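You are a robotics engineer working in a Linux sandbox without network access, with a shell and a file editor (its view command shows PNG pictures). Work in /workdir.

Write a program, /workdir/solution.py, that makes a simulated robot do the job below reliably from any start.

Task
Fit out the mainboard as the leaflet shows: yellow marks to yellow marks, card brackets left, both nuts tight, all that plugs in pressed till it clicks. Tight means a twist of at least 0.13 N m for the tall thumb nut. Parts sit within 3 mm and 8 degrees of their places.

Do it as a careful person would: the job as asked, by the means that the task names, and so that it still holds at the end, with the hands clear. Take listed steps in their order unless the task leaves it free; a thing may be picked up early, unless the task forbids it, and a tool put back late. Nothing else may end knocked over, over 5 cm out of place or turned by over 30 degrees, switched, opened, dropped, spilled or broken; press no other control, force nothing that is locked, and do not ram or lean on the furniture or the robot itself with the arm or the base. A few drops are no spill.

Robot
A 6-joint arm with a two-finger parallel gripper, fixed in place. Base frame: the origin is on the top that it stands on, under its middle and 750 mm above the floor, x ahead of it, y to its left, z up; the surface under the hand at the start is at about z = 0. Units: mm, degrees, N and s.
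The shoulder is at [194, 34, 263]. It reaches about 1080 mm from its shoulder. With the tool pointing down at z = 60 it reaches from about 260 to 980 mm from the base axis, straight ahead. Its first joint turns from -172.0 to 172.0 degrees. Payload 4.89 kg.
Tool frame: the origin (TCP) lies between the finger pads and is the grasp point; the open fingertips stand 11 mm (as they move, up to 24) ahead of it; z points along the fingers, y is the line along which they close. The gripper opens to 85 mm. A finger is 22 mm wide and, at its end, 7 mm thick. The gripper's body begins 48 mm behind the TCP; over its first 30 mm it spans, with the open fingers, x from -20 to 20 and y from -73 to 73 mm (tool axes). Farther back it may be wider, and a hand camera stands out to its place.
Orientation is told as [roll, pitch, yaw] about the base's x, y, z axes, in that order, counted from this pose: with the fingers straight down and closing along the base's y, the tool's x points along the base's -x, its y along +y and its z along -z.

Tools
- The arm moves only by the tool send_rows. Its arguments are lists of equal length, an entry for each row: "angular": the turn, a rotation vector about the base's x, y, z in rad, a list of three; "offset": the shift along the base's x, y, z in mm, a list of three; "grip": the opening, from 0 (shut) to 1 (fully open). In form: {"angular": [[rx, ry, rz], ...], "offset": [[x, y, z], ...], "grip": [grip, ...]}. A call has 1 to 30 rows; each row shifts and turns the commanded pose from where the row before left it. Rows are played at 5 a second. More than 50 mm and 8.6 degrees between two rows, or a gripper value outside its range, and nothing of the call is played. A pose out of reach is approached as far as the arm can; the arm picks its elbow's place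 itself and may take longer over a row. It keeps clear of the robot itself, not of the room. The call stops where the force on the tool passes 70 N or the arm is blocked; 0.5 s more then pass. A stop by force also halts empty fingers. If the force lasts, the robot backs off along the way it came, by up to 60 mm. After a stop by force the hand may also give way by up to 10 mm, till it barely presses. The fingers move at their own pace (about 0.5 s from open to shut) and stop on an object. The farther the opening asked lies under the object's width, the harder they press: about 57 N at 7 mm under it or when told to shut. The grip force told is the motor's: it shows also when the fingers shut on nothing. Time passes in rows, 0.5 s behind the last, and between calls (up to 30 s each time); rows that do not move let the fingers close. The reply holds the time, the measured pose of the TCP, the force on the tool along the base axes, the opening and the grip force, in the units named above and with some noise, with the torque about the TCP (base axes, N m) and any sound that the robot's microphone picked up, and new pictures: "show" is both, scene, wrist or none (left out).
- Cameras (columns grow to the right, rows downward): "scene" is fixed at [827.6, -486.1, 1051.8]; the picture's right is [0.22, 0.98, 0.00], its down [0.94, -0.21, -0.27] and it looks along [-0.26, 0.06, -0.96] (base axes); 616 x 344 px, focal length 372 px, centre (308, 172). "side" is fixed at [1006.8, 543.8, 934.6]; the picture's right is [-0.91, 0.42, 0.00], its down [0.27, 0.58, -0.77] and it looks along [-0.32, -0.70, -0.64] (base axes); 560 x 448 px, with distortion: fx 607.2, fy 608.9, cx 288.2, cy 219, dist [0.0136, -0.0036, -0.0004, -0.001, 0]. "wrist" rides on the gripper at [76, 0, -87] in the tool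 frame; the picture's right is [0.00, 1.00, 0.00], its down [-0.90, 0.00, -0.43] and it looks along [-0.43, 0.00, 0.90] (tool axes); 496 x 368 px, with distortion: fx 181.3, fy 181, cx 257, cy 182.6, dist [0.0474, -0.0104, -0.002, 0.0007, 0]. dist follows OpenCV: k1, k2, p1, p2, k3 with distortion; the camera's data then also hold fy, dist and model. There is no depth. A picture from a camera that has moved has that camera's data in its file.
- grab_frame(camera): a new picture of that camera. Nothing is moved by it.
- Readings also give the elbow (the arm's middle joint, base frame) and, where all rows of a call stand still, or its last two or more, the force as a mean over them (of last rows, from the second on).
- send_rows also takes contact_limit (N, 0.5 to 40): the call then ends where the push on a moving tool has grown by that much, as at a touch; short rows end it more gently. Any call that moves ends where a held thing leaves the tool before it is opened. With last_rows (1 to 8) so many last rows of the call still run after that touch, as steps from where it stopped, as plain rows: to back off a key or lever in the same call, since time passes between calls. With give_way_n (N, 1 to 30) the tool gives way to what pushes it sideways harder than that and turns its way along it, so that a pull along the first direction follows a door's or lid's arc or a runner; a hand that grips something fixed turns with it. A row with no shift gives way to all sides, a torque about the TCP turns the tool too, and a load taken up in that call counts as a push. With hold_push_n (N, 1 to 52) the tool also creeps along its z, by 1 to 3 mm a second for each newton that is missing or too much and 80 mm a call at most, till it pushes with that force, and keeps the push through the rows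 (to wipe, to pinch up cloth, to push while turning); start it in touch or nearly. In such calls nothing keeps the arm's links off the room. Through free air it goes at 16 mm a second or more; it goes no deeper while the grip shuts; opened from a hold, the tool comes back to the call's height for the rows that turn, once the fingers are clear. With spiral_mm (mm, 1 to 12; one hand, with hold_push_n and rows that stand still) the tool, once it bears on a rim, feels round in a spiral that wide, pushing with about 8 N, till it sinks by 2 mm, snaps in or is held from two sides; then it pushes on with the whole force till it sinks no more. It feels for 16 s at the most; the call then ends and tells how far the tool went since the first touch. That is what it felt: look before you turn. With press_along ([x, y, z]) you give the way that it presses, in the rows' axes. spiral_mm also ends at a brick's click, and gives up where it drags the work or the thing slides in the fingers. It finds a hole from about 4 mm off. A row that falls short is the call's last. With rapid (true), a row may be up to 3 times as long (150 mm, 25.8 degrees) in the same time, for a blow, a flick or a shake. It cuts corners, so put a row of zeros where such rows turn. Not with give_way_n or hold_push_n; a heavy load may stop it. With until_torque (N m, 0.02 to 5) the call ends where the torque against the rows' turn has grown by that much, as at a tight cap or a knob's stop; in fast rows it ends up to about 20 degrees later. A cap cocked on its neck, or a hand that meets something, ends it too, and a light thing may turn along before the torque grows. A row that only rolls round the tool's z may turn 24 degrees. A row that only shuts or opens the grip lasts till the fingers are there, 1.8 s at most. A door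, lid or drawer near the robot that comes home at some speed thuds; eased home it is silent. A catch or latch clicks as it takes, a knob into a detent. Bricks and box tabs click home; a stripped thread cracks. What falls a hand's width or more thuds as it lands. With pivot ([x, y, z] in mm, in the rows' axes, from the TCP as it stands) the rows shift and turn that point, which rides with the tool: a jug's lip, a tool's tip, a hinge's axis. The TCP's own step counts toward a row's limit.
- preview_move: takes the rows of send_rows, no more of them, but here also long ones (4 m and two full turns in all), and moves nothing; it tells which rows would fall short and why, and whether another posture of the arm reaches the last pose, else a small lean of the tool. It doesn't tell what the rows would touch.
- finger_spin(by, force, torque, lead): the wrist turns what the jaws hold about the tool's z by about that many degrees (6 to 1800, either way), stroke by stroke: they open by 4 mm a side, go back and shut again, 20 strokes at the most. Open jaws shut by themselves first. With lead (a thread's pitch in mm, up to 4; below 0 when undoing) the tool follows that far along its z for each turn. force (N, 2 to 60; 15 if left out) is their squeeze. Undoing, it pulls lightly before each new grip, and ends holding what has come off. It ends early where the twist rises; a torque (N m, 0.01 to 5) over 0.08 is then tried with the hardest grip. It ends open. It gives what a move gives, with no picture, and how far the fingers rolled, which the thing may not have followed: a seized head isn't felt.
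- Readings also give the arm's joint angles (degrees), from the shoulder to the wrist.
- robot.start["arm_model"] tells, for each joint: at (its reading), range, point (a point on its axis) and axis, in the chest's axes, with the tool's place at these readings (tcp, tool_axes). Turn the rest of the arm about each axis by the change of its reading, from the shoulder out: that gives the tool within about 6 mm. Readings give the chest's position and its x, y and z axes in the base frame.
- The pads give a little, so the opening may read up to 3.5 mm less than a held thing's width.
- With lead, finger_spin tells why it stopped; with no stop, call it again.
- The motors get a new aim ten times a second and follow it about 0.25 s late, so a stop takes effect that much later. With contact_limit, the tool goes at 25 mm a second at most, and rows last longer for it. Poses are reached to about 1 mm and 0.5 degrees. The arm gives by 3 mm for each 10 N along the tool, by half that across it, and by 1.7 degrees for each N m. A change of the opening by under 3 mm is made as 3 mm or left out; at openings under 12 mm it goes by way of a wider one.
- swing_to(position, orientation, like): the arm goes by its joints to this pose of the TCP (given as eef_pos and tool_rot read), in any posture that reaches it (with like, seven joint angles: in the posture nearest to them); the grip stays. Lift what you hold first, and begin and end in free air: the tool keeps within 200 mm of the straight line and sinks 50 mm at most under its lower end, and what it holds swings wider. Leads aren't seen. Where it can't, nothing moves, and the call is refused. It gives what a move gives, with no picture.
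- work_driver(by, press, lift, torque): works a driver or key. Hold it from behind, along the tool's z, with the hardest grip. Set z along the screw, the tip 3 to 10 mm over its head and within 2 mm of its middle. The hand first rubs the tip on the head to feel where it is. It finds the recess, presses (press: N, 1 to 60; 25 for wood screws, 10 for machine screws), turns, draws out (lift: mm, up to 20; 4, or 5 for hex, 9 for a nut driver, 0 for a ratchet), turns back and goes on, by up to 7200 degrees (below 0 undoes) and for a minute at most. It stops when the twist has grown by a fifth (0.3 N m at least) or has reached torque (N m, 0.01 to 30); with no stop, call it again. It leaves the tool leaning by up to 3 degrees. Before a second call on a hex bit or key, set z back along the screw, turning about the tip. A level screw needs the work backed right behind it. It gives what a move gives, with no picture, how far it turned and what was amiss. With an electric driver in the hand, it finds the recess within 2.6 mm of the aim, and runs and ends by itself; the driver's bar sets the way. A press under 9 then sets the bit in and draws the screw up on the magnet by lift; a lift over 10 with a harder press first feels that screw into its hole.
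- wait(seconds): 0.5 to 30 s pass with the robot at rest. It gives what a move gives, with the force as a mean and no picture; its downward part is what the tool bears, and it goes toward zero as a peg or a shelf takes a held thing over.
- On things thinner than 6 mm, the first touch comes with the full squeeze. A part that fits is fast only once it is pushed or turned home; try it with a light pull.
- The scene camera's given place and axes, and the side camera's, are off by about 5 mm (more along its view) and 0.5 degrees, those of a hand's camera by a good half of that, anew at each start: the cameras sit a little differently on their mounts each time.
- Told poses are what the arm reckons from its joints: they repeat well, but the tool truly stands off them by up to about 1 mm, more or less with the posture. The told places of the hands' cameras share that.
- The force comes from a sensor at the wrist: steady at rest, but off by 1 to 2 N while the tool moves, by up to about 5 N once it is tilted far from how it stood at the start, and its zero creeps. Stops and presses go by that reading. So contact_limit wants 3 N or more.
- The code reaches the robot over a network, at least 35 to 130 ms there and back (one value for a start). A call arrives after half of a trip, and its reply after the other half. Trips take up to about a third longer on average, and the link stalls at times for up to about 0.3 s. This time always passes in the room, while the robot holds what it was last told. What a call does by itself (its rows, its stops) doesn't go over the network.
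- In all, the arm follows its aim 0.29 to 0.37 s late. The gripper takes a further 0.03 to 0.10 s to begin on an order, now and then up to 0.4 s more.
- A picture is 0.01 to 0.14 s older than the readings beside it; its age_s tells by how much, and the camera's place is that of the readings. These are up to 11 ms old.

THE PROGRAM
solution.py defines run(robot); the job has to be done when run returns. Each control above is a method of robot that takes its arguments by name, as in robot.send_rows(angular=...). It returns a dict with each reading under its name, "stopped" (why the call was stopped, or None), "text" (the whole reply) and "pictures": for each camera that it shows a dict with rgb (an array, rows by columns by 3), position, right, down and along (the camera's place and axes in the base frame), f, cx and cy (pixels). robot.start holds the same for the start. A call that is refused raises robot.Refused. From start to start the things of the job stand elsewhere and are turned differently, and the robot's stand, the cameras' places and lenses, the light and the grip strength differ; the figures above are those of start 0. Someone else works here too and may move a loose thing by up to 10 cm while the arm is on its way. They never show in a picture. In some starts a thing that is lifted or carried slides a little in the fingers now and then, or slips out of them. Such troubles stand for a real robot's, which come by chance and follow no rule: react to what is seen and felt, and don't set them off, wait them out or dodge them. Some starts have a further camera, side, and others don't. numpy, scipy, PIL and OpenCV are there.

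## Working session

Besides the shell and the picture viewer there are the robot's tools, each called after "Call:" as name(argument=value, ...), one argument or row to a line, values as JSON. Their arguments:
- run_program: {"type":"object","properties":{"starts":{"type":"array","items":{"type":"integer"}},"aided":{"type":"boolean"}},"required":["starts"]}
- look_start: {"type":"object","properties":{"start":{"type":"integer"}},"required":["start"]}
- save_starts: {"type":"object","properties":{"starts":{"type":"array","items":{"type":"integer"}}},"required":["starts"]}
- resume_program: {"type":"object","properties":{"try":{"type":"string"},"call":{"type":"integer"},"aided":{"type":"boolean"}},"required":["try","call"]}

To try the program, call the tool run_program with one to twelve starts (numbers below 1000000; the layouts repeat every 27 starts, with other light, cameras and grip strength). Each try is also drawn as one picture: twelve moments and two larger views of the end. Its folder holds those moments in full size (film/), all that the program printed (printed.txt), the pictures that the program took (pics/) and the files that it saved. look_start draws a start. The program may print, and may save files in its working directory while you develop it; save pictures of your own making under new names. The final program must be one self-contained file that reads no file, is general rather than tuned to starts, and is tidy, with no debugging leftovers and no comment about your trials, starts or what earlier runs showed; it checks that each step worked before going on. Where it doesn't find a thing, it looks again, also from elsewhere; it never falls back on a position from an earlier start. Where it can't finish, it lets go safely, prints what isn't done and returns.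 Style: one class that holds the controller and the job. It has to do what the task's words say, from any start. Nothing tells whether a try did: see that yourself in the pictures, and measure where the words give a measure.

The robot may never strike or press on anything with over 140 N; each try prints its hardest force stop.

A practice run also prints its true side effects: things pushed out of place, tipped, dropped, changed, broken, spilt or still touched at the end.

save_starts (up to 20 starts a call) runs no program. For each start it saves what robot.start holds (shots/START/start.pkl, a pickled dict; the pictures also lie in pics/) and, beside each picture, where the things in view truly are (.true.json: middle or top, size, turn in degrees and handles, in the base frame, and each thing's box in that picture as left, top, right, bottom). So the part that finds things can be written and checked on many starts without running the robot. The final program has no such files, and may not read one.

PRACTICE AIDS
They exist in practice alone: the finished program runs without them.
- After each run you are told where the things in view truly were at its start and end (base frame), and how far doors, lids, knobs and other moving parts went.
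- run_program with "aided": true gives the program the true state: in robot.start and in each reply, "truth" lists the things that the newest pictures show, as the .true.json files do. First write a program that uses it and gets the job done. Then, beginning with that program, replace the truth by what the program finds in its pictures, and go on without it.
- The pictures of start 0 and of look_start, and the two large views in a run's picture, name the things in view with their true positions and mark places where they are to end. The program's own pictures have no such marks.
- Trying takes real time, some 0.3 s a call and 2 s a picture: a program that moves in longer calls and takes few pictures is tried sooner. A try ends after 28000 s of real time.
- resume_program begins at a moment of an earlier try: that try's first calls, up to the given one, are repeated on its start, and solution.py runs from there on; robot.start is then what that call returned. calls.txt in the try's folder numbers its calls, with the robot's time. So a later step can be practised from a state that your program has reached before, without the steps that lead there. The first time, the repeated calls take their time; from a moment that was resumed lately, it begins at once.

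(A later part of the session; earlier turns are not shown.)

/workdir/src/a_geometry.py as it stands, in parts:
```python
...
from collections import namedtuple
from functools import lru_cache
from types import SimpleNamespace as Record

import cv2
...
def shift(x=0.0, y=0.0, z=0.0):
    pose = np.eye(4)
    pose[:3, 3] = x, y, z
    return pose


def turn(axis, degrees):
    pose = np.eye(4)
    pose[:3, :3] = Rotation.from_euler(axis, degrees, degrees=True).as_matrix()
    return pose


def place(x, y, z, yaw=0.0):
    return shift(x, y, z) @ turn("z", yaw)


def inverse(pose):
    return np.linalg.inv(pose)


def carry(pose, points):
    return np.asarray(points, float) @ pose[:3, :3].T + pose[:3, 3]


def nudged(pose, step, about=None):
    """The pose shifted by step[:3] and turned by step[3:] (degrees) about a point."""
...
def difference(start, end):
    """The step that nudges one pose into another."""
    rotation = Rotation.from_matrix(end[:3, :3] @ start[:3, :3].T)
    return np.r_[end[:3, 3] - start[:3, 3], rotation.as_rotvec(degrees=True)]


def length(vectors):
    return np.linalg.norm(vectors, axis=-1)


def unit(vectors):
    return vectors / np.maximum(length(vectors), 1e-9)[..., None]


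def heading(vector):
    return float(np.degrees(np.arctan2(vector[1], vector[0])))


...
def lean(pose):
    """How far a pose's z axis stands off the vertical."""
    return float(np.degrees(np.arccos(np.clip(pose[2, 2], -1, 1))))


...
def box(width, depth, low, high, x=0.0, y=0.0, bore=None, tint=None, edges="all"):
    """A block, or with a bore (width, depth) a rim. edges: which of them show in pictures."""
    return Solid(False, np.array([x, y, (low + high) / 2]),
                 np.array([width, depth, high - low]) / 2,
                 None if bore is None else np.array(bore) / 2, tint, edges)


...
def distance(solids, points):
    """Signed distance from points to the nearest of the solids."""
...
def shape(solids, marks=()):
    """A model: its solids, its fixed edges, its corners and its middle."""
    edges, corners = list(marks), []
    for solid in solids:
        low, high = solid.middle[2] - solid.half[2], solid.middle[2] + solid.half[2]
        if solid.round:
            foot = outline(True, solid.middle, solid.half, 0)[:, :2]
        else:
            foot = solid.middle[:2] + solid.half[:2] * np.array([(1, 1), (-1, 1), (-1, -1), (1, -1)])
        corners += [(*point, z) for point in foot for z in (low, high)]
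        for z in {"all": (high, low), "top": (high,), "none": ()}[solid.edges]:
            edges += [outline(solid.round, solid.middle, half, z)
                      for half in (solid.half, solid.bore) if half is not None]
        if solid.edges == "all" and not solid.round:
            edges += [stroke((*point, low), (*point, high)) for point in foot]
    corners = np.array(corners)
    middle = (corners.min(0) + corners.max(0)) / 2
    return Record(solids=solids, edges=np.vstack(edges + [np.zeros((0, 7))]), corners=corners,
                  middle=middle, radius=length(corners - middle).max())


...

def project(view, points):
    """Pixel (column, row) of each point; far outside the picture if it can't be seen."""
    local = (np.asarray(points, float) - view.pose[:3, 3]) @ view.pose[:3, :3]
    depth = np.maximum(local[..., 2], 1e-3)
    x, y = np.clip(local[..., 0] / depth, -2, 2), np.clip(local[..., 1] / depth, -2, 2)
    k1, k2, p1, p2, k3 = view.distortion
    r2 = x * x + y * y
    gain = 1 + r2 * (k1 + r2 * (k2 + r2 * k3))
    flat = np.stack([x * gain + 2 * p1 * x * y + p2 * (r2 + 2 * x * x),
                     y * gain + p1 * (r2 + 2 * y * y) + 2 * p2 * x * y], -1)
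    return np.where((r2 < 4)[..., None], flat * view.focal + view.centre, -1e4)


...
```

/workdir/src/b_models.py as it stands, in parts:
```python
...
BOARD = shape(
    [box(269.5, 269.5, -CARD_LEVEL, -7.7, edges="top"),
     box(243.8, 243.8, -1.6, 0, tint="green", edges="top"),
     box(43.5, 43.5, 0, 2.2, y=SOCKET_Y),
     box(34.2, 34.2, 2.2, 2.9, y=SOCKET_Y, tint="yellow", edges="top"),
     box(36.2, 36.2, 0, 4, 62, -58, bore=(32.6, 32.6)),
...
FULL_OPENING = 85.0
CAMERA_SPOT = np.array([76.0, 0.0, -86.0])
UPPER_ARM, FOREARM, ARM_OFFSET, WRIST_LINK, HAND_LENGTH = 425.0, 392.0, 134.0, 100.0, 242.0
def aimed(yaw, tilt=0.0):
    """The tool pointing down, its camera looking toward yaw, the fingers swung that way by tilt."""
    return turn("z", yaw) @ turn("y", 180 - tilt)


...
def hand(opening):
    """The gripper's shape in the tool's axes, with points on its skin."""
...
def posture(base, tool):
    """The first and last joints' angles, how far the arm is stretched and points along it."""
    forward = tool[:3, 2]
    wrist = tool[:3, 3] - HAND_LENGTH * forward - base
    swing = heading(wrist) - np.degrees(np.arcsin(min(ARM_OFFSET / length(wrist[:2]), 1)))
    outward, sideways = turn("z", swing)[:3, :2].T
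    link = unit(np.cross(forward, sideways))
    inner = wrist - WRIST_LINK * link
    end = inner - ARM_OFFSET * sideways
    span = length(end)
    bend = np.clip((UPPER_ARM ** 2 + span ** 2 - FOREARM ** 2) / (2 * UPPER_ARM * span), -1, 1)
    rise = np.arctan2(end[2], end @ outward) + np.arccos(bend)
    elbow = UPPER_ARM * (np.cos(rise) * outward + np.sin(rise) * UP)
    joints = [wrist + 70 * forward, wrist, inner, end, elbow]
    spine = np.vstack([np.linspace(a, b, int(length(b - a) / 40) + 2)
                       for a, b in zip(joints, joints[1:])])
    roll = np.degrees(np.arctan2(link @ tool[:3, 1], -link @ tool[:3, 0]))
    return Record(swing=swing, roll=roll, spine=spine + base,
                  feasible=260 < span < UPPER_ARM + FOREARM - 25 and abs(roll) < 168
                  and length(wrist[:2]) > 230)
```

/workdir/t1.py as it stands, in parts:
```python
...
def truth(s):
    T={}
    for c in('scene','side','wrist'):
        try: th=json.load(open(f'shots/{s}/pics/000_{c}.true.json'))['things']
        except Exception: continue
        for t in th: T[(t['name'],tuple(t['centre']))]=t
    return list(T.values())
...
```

```bash
cd /workdir
sed -i 's/260 < span < UPPER_ARM + FOREARM - 25 and abs(roll) < 168/260 < span < UPPER_ARM + FOREARM - 13 and abs(roll) < 162/' src/b_models.py
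cat > src/e_motion.py <<'E'


# ---------------------------------------------------------------- the controller and the job


class Setback(Exception):
    """A step did not go as planned."""


class MainboardJob:
    """Drives the arm, keeps track of what lies where, and works through the leaflet."""

    def __init__(self, robot):
        self.robot = robot
        self.base = np.add(robot.start["chest position"], robot.start["arm_model"]["point"][0])
        self.opening = FULL_OPENING
        self.mount = np.eye(4)
        self.fixtures = []
        self.parts = []
        self.held = None
        self.note(robot.start)

    # ------------------------------------------------------------ moving

    def note(self, reading):
        self.tool = shift(*reading["eef_pos"]) @ turn("xyz", reading["tool_rot"]) @ aimed(0)
        self.width = reading["grip_width"]
        self.force = np.array(reading["wrist_force"])
        return reading

    def follow(self, poses, rest=0, **options):
        """Sends the tool through the poses, a row for each, and ends at the first stop."""
        poses = [self.tool] + list(poses)
        steps = [difference(a, b) for a, b in zip(poses, poses[1:])] + [np.zeros(6)] * rest
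        for first in range(0, len(steps), 30):
            rows = np.array(steps[first:first + 30])
            reading = self.note(self.robot.send_rows(
                angular=np.radians(rows[:, 3:]).tolist(), offset=rows[:, :3].tolist(),
                grip=[self.opening / FULL_OPENING] * len(rows), **options))
            if reading["stopped"]:
                break
        return reading

    def line(self, start, end, pace=45.0):
        """Poses along a straight line, turning the way round that the last joint allows."""
        first, last = posture(self.base, start), posture(self.base, end)
        spin = np.r_[np.zeros(5), (last.swing - last.roll) - (first.swing - first.roll)]
        rest = difference(start, nudged(end, -spin))
        count = int(max(length(rest[:3]) / pace, (abs(spin[5]) + length(rest[3:])) / 8)) + 1
        return [nudged(nudged(start, rest * k / count), spin * k / count) for k in range(1, count + 1)]

    def glide(self, goal, pace=45.0, **options):
        return self.follow(self.line(self.tool, goal, pace), **options)

    def settle(self, goal, tolerance=0.2):
        for _ in range(3):
            miss = difference(self.tool, goal)
            if length(miss[:3]) < tolerance and length(miss[3:]) < tolerance:
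                break
            self.glide(goal, rest=1)

    def set_opening(self, opening, rest=2):
        self.opening = float(np.clip(opening, 0, FULL_OPENING))
        return self.follow([], rest=rest)

    def clearance(self, points, skip=None):
        """The least distance from the points to the table or to anything on it."""
        least = points[:, 2].min()
        for thing in self.fixtures + self.parts:
            if thing is not skip and thing is not self.held and thing.pose is not None:
                local = carry(inverse(thing.pose), points)
                model = thing.model
                near = (np.abs(local - model.middle) < model.half + 40).all(1)
                if near.any():
                    least = min(least, distance(model.solids, local[near]).min())
        return least

    def room_for(self, tool, opening, skip=None):
        """The clearance of hand and arm with the tool at a pose; negative if it can't get there."""
        arm = posture(self.base, tool)
        if not arm.feasible:
            return -1.0
        return min(self.clearance(carry(tool, hand(round(opening)).skin), skip),
                   self.clearance(arm.spine, reach=110) - 70)
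E
python - <<'E'
import re
s=open('/workdir/src/e_motion.py').read()
s=s.replace("def clearance(self, points, skip=None):","def clearance(self, points, skip=None, reach=30.0):").replace("model.half + 40","model.half + reach")
s+='''
    def is_open(self, path):
        """Whether the hand, with what it holds, passes along the poses well clear of everything."""
        for tool in path:
            if self.room_for(tool, self.opening) < 14:
                return False
            if self.held and self.clearance(carry(tool @ self.held.seat, self.held.model.skin)) < 14:
                return False
        return True

    def travel(self, goal):
        """Goes up, over and down to a pose in free air, no higher than it has to."""
        start = self.tool
        path = self.line(start, goal, 30)
        if not self.is_open(path[1:-1]):
            lowest = max(start[2, 3], goal[2, 3])
            for height in lowest + np.r_[0, 25, 50, 80, 120, 170, 230, 300]:
                corners = [self.lifted(start, height), self.lifted(goal, height)]
                if self.is_open([corners[0]] + self.line(*corners, 30)):
                    break
            else:
                raise Setback("no free way there")
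            path = (self.line(start, corners[0]) + [corners[0]] + self.line(*corners)
                    + [corners[1]] + self.line(corners[1], goal))
        if self.follow(path, rest=1)["stopped"]:
            raise Setback("the move was stopped")

    def lifted(self, tool, height):
        """The pose raised to a height, and drawn in as far as the arm needs for that."""
        raised = shift(z=height - tool[2, 3]) @ tool
        inward = unit((self.base - tool[:3, 3]) * (1, 1, 0))
        for way in range(0, 200, 10):
            if posture(self.base, shift(*inward * way) @ raised).feasible:
                return shift(*inward * way) @ raised
        return raised

    # ------------------------------------------------------------ looking

    def look(self):
        """A picture from the hand camera, with the arm at rest."""
        reading = self.follow([], rest=1, show="wrist")
        view = make_view(reading["pictures"]["wrist"])
        view.told, view.tool = view.pose, self.tool
        view.pose = view.told @ self.mount
        view.blockers = [(hand(round(self.width)), self.tool)]
        return view

    def look_at(self, point, height, slant=0.0, yaw=None):
        """Looks at a point from a height above it, slanting that far off the vertical."""
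        yaw = heading(-self.tool[:3, 0]) if yaw is None else yaw
        choices = [(abs(swing) / 60 + abs(tilt) / 10 + rise / 25, swing, tilt, rise)
                   for swing in range(-180, 180, 30) for tilt in (0, 12, -12, 24, -24, 36)
                   for rise in (0, 25, 50, 100)]
        for _, swing, tilt, rise in sorted(choices):
            tool = aimed(yaw + swing, tilt)
            aside = np.tan(np.radians(np.clip(slant, tilt - 8, tilt + 34)))
            eye = point + (height + rise) * carry(turn("z", yaw + swing), (-aside, 0, 1))
            tool[:3, 3] = eye - carry(tool, CAMERA_SPOT)
            if self.room_for(tool, self.opening) > 14:
                self.travel(tool)
                return self.look()
        raise Setback("no place to look from")
'''
open('/workdir/src/e_motion.py','w').write(s)
s=open('/workdir/src/a_geometry.py').read()
s=s.replace('''    return Record(solids=solids, edges=np.vstack(edges + [np.zeros((0, 7))]), corners=corners,
                  middle=middle, radius=length(corners - middle).max())''','''    radius = length(corners - middle).max()
    return Record(solids=solids, edges=np.vstack(edges + [np.zeros((0, 7))]), corners=corners,
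                  middle=middle, half=corners.max(0) - middle, radius=radius,
                  skin=np.vstack([skin(solid, 2 + radius / 10) for solid in solids]))''')
s=s.replace('''def project(view, points):''','''def make_view(picture):
    pose = shift(*picture["position"])
    axes = np.transpose([picture["right"], picture["down"], picture["along"]])
    pose[:3, :3] = Rotation.from_matrix(axes).as_matrix()
    return Record(pose=pose, focal=np.array([picture["f"], picture.get("fy", picture["f"])]),
                  centre=np.array([picture["cx"], picture["cy"]]) - 0.5,
                  distortion=np.array(picture.get("dist", np.zeros(5)), float),
                  image=picture["rgb"].astype(np.float32), blockers=[])


def project(view, points):''')
open('/workdir/src/a_geometry.py','w').write(s)
E
cat > build.sh <<'E'
#!/bin/bash
# build.sh            -> clean solution.py ; build.sh file.py -> solution.py with that dev script appended
cd /workdir; cat src/*.py > solution.py
if [ -n "$1" ]; then printf '\n\nexec(compile(open("/workdir/hook.py").read(),"hook.py","exec"))\n' >> solution.py; cat $1 >> solution.py; fi
python -m py_compile solution.py
E
chmod +x build.sh
cat > hook.py <<'E'
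# dev only: records views
import pickle, time, json
VIEWS=[]
_look=MainboardJob.look
def _hooked(self):
    v=_look(self); VIEWS.append(dict(tag=getattr(self,'tag',''),told=v.told,pose=v.pose,tool=v.tool,width=self.width,focal=v.focal,centre=v.centre,distortion=v.distortion,image=v.image.astype(np.uint8))); v.number=len(VIEWS)-1
    return v
MainboardJob.look=_hooked
def save_views(extra=None):
    pickle.dump(dict(views=[dict(v,image=cv2.imencode('.png',v['image'])[1]) for v in VIEWS],extra=extra),open('views.pkl','wb'))
def desc(T): return f"{np.round(T[:3,3],2)} yaw {heading(T[:3,0]):.1f} lean {lean(T):.1f}"
E
cat > x1.py <<'E'
def run(robot):
    j=MainboardJob(robot)
    th={t['name']:t for t in robot.start['truth']}
    g,b=th['processor'],th['boot stick']
    yaw=heading(np.array(b['centre'][:2])-g['centre'][:2])-heading([644,25]); R=place(0,0,0,yaw)
    M=shift(*(np.r_[b['centre'][:2],6]-carry(R,[315,-90,0])))@R
    B=place(*th['mainboard']['centre'][:2],22.7,th['mainboard']['yaw'])
    j.fixtures=[Record(model=shape([box(900,400,0,85,y=-40)]),pose=M)]
    try:
        j.glide(j.lifted(j.tool,380))
        j.glide(shift(*carry(M,[0,0,374]))@aimed(0))
        j.tag='high'; j.look_at(carry(M,[0,-40,0]),450,10,0)
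        j.fixtures=[Record(model=BOARD,pose=B)]
        for yaw in (90,0,-90,-180):
            j.tag='cal'; j.look_at(B[:3,3],165,12,yaw)
        j.fixtures=[Record(model=shape([box(900,400,0,85,y=-40)]),pose=M)]
        for k,X in enumerate((470,290,110,-120,-330)):
            for Y in (120,-30,-180)[::1 if k%2 else -1]:
                j.tag='survey'; j.look_at(carry(M,[X,Y,0]),250,8,0)
    finally:
        save_views(dict(M=M,B=B,start={k:v for k,v in robot.start.items()}))
    print([np.round(v['tool'][:3,3]).tolist() for v in VIEWS[-3:]])
E
./build.sh x1.py; df -h /workdir | tail -1
```

```text
/dev/vda        252G  1.7G   80G   3% /
```

Call:
run_program(
  starts=[1,3,10],
  aided=true,
)

```text
start 1: the program crashed; ended at 67 s after 38 calls; force stops 0; side effects: none; picture: runs/008_start1/film.png
truly, at the start (base frame, mm): mainboard middle [545.0, -363.0, 28.0], turned -92.0 degrees; processor middle [661.0, -729.0, 26.0], turned 180.0 degrees; socket frame middle [661.0, -670.0, 27.0], turned 90.0 degrees; heat sink middle [731.0, -490.0, 22.0], turned 180.0 degrees; spacer middle [713.0, -296.0, 13.0], turned 120.0 degrees; spacer middle [767.0, -256.0, 13.0], turned -151.0 degrees; memory stick middle [501.0, -157.0, 32.0], turned 90.0 degrees; memory stick middle [501.0, -119.0, 32.0], turned 90.0 degrees; memory stick middle [501.0, -81.0, 32.0], turned 90.0 degrees; memory stick middle [501.0, -43.0, 32.0], turned 90.0 degrees; graphics card middle [446.0, -701.0, 52.0], turned 90.0 degrees; sound card middle [502.0, -713.0, 52.0], turned 90.0 degrees; network card middle [557.0, -733.0, 52.0], turned 90.0 degrees; beeper middle [684.0, 8.0, 13.0], turned 121.0 degrees; power switch middle [575.0, 78.0, 11.0], turned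 -134.0 degrees; boot stick middle [636.0, -85.0, 36.0], turned 90.0 degrees
truly, at the end (base frame, mm): mainboard middle [545.0, -363.0, 28.0], turned -92.0 degrees; processor middle [661.0, -729.0, 26.0], turned 180.0 degrees; socket frame middle [661.0, -670.0, 27.0], turned 90.0 degrees; heat sink middle [731.0, -490.0, 22.0], turned 180.0 degrees; spacer middle [713.0, -296.0, 13.0], turned 120.0 degrees; spacer middle [767.0, -256.0, 13.0], turned -151.0 degrees; memory stick middle [501.0, -157.0, 32.0], turned 90.0 degrees; memory stick middle [501.0, -119.0, 32.0], turned 90.0 degrees; memory stick middle [501.0, -81.0, 32.0], turned 90.0 degrees; memory stick middle [501.0, -43.0, 32.0], turned 90.0 degrees; graphics card middle [446.0, -701.0, 52.0], turned 90.0 degrees; sound card middle [502.0, -713.0, 52.0], turned 90.0 degrees; network card middle [557.0, -733.0, 52.0], turned 90.0 degrees; beeper middle [684.0, 8.0, 13.0], turned 121.0 degrees; power switch middle [575.0, 78.0, 11.0], turned -134.0 degrees; boot stick middle [636.0, -85.0, 36.0], turned 90.0 degrees
Traceback (most recent call last):
  File "solution.py", line 753, in run
    j.tag='survey'; j.look_at(carry(M,[X,Y,0]),250,8,0)
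                    ~~~~~~~~~^^^^^^^^^^^^^^^^^^^^^^^^^^
  File "solution.py", line 729, in look_at
    self.travel(tool)
    ~~~~~~~~~~~^^^^^^
  File "solution.py", line 691, in travel
    raise Setback("no free way there")
<run_path>.Setback: no free way there

start 3: the program crashed; ended at 66 s after 36 calls; force stops 0; side effects: none; picture: runs/008_start3/film.png
truly, at the start (base frame, mm): mainboard middle [586.0, -429.0, 28.0], turned -91.0 degrees; processor middle [711.0, -729.0, 26.0], turned -180.0 degrees; socket frame middle [711.0, -670.0, 27.0], turned 90.0 degrees; heat sink middle [781.0, -490.0, 22.0], turned -180.0 degrees; spacer middle [523.0, -208.0, 13.0], turned -156.0 degrees; spacer middle [800.0, -282.0, 13.0], turned -42.0 degrees; memory stick middle [551.0, -157.0, 32.0], turned 90.0 degrees; memory stick middle [551.0, -119.0, 32.0], turned 90.0 degrees; memory stick middle [551.0, -81.0, 32.0], turned 90.0 degrees; memory stick middle [551.0, -43.0, 32.0], turned 90.0 degrees; graphics card middle [496.0, -701.0, 52.0], turned 90.0 degrees; sound card middle [552.0, -713.0, 52.0], turned 90.0 degrees; network card middle [607.0, -733.0, 52.0], turned 90.0 degrees; beeper middle [778.0, 26.0, 13.0], turned 154.0 degrees; power switch middle [767.0, -53.0, 13.0], turned 118.0 degrees; boot stick middle [686.0, -85.0, 36.0], turned 90.0 degrees
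truly, at the end (base frame, mm): mainboard middle [586.0, -429.0, 28.0], turned -91.0 degrees; processor middle [711.0, -729.0, 26.0], turned -180.0 degrees; socket frame middle [711.0, -670.0, 27.0], turned 90.0 degrees; heat sink middle [781.0, -490.0, 22.0], turned -180.0 degrees; spacer middle [523.0, -208.0, 13.0], turned -156.0 degrees; spacer middle [800.0, -282.0, 13.0], turned -42.0 degrees; memory stick middle [551.0, -157.0, 32.0], turned 90.0 degrees; memory stick middle [551.0, -119.0, 32.0], turned 90.0 degrees; memory stick middle [551.0, -81.0, 32.0], turned 90.0 degrees; memory stick middle [551.0, -43.0, 32.0], turned 90.0 degrees; graphics card middle [496.0, -701.0, 52.0], turned 90.0 degrees; sound card middle [552.0, -713.0, 52.0], turned 90.0 degrees; network card middle [607.0, -733.0, 52.0], turned 90.0 degrees; beeper middle [778.0, 26.0, 13.0], turned 154.0 degrees; power switch middle [767.0, -53.0, 13.0], turned 118.0 degrees; boot stick middle [686.0, -85.0, 36.0], turned 90.0 degrees
Traceback (most recent call last):
  File "solution.py", line 753, in run
    j.tag='survey'; j.look_at(carry(M,[X,Y,0]),250,8,0)
                    ~~~~~~~~~^^^^^^^^^^^^^^^^^^^^^^^^^^
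  File "solution.py", line 729, in look_at
    self.travel(tool)
    ~~~~~~~~~~~^^^^^^
  File "solution.py", line 691, in travel
    raise Setback("no free way there")
<run_path>.Setback: no free way there

start 10: the program crashed; ended at 66 s after 38 calls; force stops 0; side effects: none; picture: runs/008_start10/film.png
truly, at the start (base frame, mm): mainboard middle [546.0, -400.0, 28.0], turned 90.0 degrees; processor middle [661.0, -729.0, 26.0], turned -180.0 degrees; socket frame middle [661.0, -670.0, 27.0], turned 90.0 degrees; heat sink middle [748.0, -473.0, 22.0], turned 2.0 degrees; spacer middle [756.0, -297.0, 13.0], turned -59.0 degrees; spacer middle [742.0, -210.0, 21.0], turned -166.0 degrees; memory stick middle [501.0, -157.0, 32.0], turned 90.0 degrees; memory stick middle [501.0, -119.0, 32.0], turned 90.0 degrees; memory stick middle [501.0, -81.0, 32.0], turned 90.0 degrees; memory stick middle [501.0, -43.0, 32.0], turned 90.0 degrees; graphics card middle [446.0, -701.0, 52.0], turned 90.0 degrees; sound card middle [502.0, -713.0, 52.0], turned 90.0 degrees; network card middle [557.0, -733.0, 52.0], turned 90.0 degrees; beeper middle [668.0, -111.0, 15.0], turned -9.0 degrees; power switch middle [453.0, 6.0, 13.0], turned 179.0 degrees; boot stick middle [636.0, -85.0, 36.0], turned 90.0 degrees
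truly, at the end (base frame, mm): mainboard middle [546.0, -400.0, 28.0], turned 90.0 degrees; processor middle [661.0, -729.0, 26.0], turned -180.0 degrees; socket frame middle [661.0, -670.0, 27.0], turned 90.0 degrees; heat sink middle [748.0, -473.0, 22.0], turned 2.0 degrees; spacer middle [756.0, -297.0, 13.0], turned -59.0 degrees; spacer middle [742.0, -210.0, 21.0], turned -166.0 degrees; memory stick middle [501.0, -157.0, 32.0], turned 90.0 degrees; memory stick middle [501.0, -119.0, 32.0], turned 90.0 degrees; memory stick middle [501.0, -81.0, 32.0], turned 90.0 degrees; memory stick middle [501.0, -43.0, 32.0], turned 90.0 degrees; graphics card middle [446.0, -701.0, 52.0], turned 90.0 degrees; sound card middle [502.0, -713.0, 52.0], turned 90.0 degrees; network card middle [557.0, -733.0, 52.0], turned 90.0 degrees; beeper middle [668.0, -111.0, 15.0], turned -9.0 degrees; power switch middle [453.0, 6.0, 13.0], turned 179.0 degrees; boot stick middle [636.0, -85.0, 36.0], turned 90.0 degrees
Traceback (most recent call last):
  File "solution.py", line 753, in run
    j.tag='survey'; j.look_at(carry(M,[X,Y,0]),250,8,0)
                    ~~~~~~~~~^^^^^^^^^^^^^^^^^^^^^^^^^^
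  File "solution.py", line 729, in look_at
    self.travel(tool)
    ~~~~~~~~~~~^^^^^^
  File "solution.py", line 691, in travel
    raise Setback("no free way there")
<run_path>.Setback: no free way there
```

```bash
ls /workdir/runs
```

```text
002_start1
004_start0
005_start6
006_start6
007_start6
008_start1
008_start10
008_start3
```

```bash
cd /workdir && python - <<'E'
s=open('src/b_models.py').read()
a=s.index("    return Record(swing=swing, roll=roll")
s=s[:a]+'''    spare = min(UPPER_ARM + FOREARM - span, span - 240, 175 - abs(roll), length(wrist[:2]) - 210)
    return Record(swing=swing, roll=roll, spine=spine + base, spare=spare)
'''
s=s.replace('''"""The first and last joints' angles, how far the arm is stretched and points along it."""''','''"""The first and last joints' angles, points along the arm, and what it has to spare."""''')
open('src/b_models.py','w').write(s)
s=open('src/e_motion.py').read()
s=s.replace('''    def line(self, start, end, pace=45.0):
        """Poses along a straight line, turning the way round that the last joint allows."""
        first, last = posture(self.base, start), posture(self.base, end)
        spin = np.r_[np.zeros(5), (last.swing - last.roll) - (first.swing - first.roll)]
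        rest = difference(start, nudged(end, -spin))
        count = int(max(length(rest[:3]) / pace, (abs(spin[5]) + length(rest[3:])) / 8)) + 1
        return [nudged(nudged(start, rest * k / count), spin * k / count) for k in range(1, count + 1)]
''','''    def line(self, start, end, pace=45.0, behind=0.0):
        """Poses on the way from start to end, turning the way round that the last joint allows.

        What goes in a straight line is the point that far behind the TCP.
        """
        first, last = posture(self.base, start), posture(self.base, end)
        spin = np.r_[np.zeros(5), (last.swing - last.roll) - (first.swing - first.roll)]
        start, end = start @ shift(z=-behind), end @ shift(z=-behind)
        rest = difference(start, nudged(end, -spin))
        for count in range(1, 200):
            poses = [nudged(nudged(start, rest * k / count), spin * k / count) @ shift(z=behind)
                     for k in range(count + 1)]
            rows = np.array([difference(a, b) for a, b in zip(poses, poses[1:])])
            if length(rows[:, :3]).max() <= pace and length(rows[:, 3:]).max() <= 8.2:
                return poses[1:]
''')
s=s.replace('''        for count in range(1, 200):
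''','''        for count in counting(int(max(length(rest[:3]) / pace, abs(spin[5]) / 8.2)) + 1):
''')
s=s.replace("def room_for(self, tool, opening, skip=None):","def room_for(self, tool, opening, skip=None, spare=13):").replace("if not arm.feasible:","if arm.spare < spare:")
s=s.replace("self.room_for(tool, self.opening) < 14:","self.room_for(tool, self.opening, spare=4) < 12:").replace("self.held.model.skin)) < 14","self.held.model.skin)) < 12")
s=s.replace("self.line(start, goal, 30)","self.line(start, goal, 35, HAND_LENGTH)")
s=s.replace('''                if self.is_open([corners[0]] + self.line(*corners, 30)):
''','''                across = [corners[0]] + self.line(*corners, 40, HAND_LENGTH) + [corners[1]]
                if self.is_open(across):
''').replace('''            path = (self.line(start, corners[0]) + [corners[0]] + self.line(*corners)
                    + [corners[1]] + self.line(corners[1], goal))
''','''            path = self.line(start, corners[0]) + across + self.line(corners[1], goal)
''').replace("shift(*inward * way) @ raised).feasible:","shift(*inward * way) @ raised).spare > 8:")
s=s.replace("if not self.is_open(path[1:-1]):","if not self.is_open(path[:-1]):")
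open('src/e_motion.py','w').write(s)
s=open('src/a_geometry.py').read()
s=s.replace("from functools import lru_cache\n","from functools import lru_cache\nfrom itertools import count as counting\n")
open('src/a_geometry.py','w').write(s)
E
cat > fake.py <<'E'
"kinematic stand-in for dry runs"
import numpy as np,pickle
from scipy.spatial.transform import Rotation as Rot
class Fake:
    def __init__(s,n):
        from t1 import truth
        s.start=pickle.load(open(f'/workdir/shots/{n}/start.pkl','rb')); s.start['truth']=truth(n); s.o=dict(s.start); s.rows=0
    def send_rows(s,angular,offset,grip,**k):
        p=np.array(s.o['eef_pos'],float); R=Rot.from_euler('xyz',s.o['tool_rot'],degrees=True)
        assert len(grip)<=30
        for a,o in zip(angular,offset):
            assert np.linalg.norm(o)<=50 and np.degrees(np.linalg.norm(a))<8.6,(a,o)
            p=p+o; R=Rot.from_rotvec(a)*R; s.rows+=1
        s.o=dict(s.o,eef_pos=p,tool_rot=R.as_euler('xyz',degrees=True),grip_width=grip[-1]*85); return s.o
E
./build.sh x1.py && mkdir -p tmp && python - <<'E'
import runpy,time,os
from fake import *
g=runpy.run_path('solution.py')
for n in (1,3,12,14):
    f=Fake(n); os.chdir('tmp'); t=time.time(); g['run'](f); print(f.rows,time.time()-t); os.chdir('..')
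E
```

```text
[[705.0, -730.0, 231.0], [611.0, -710.0, 170.0], [467.0, -730.0, 170.0]]
202 0.17914652824401855
[[758.0, -720.0, 231.0], [626.0, -689.0, 170.0], [517.0, -730.0, 170.0]]
223 0.2886683940887451
[[658.0, -770.0, 231.0], [546.0, -745.0, 170.0], [417.0, -780.0, 170.0]]
213 0.3912520408630371
[[676.0, -639.0, 170.0], [567.0, -680.0, 170.0], [417.0, -680.0, 170.0]]
205 0.5394637584686279
```

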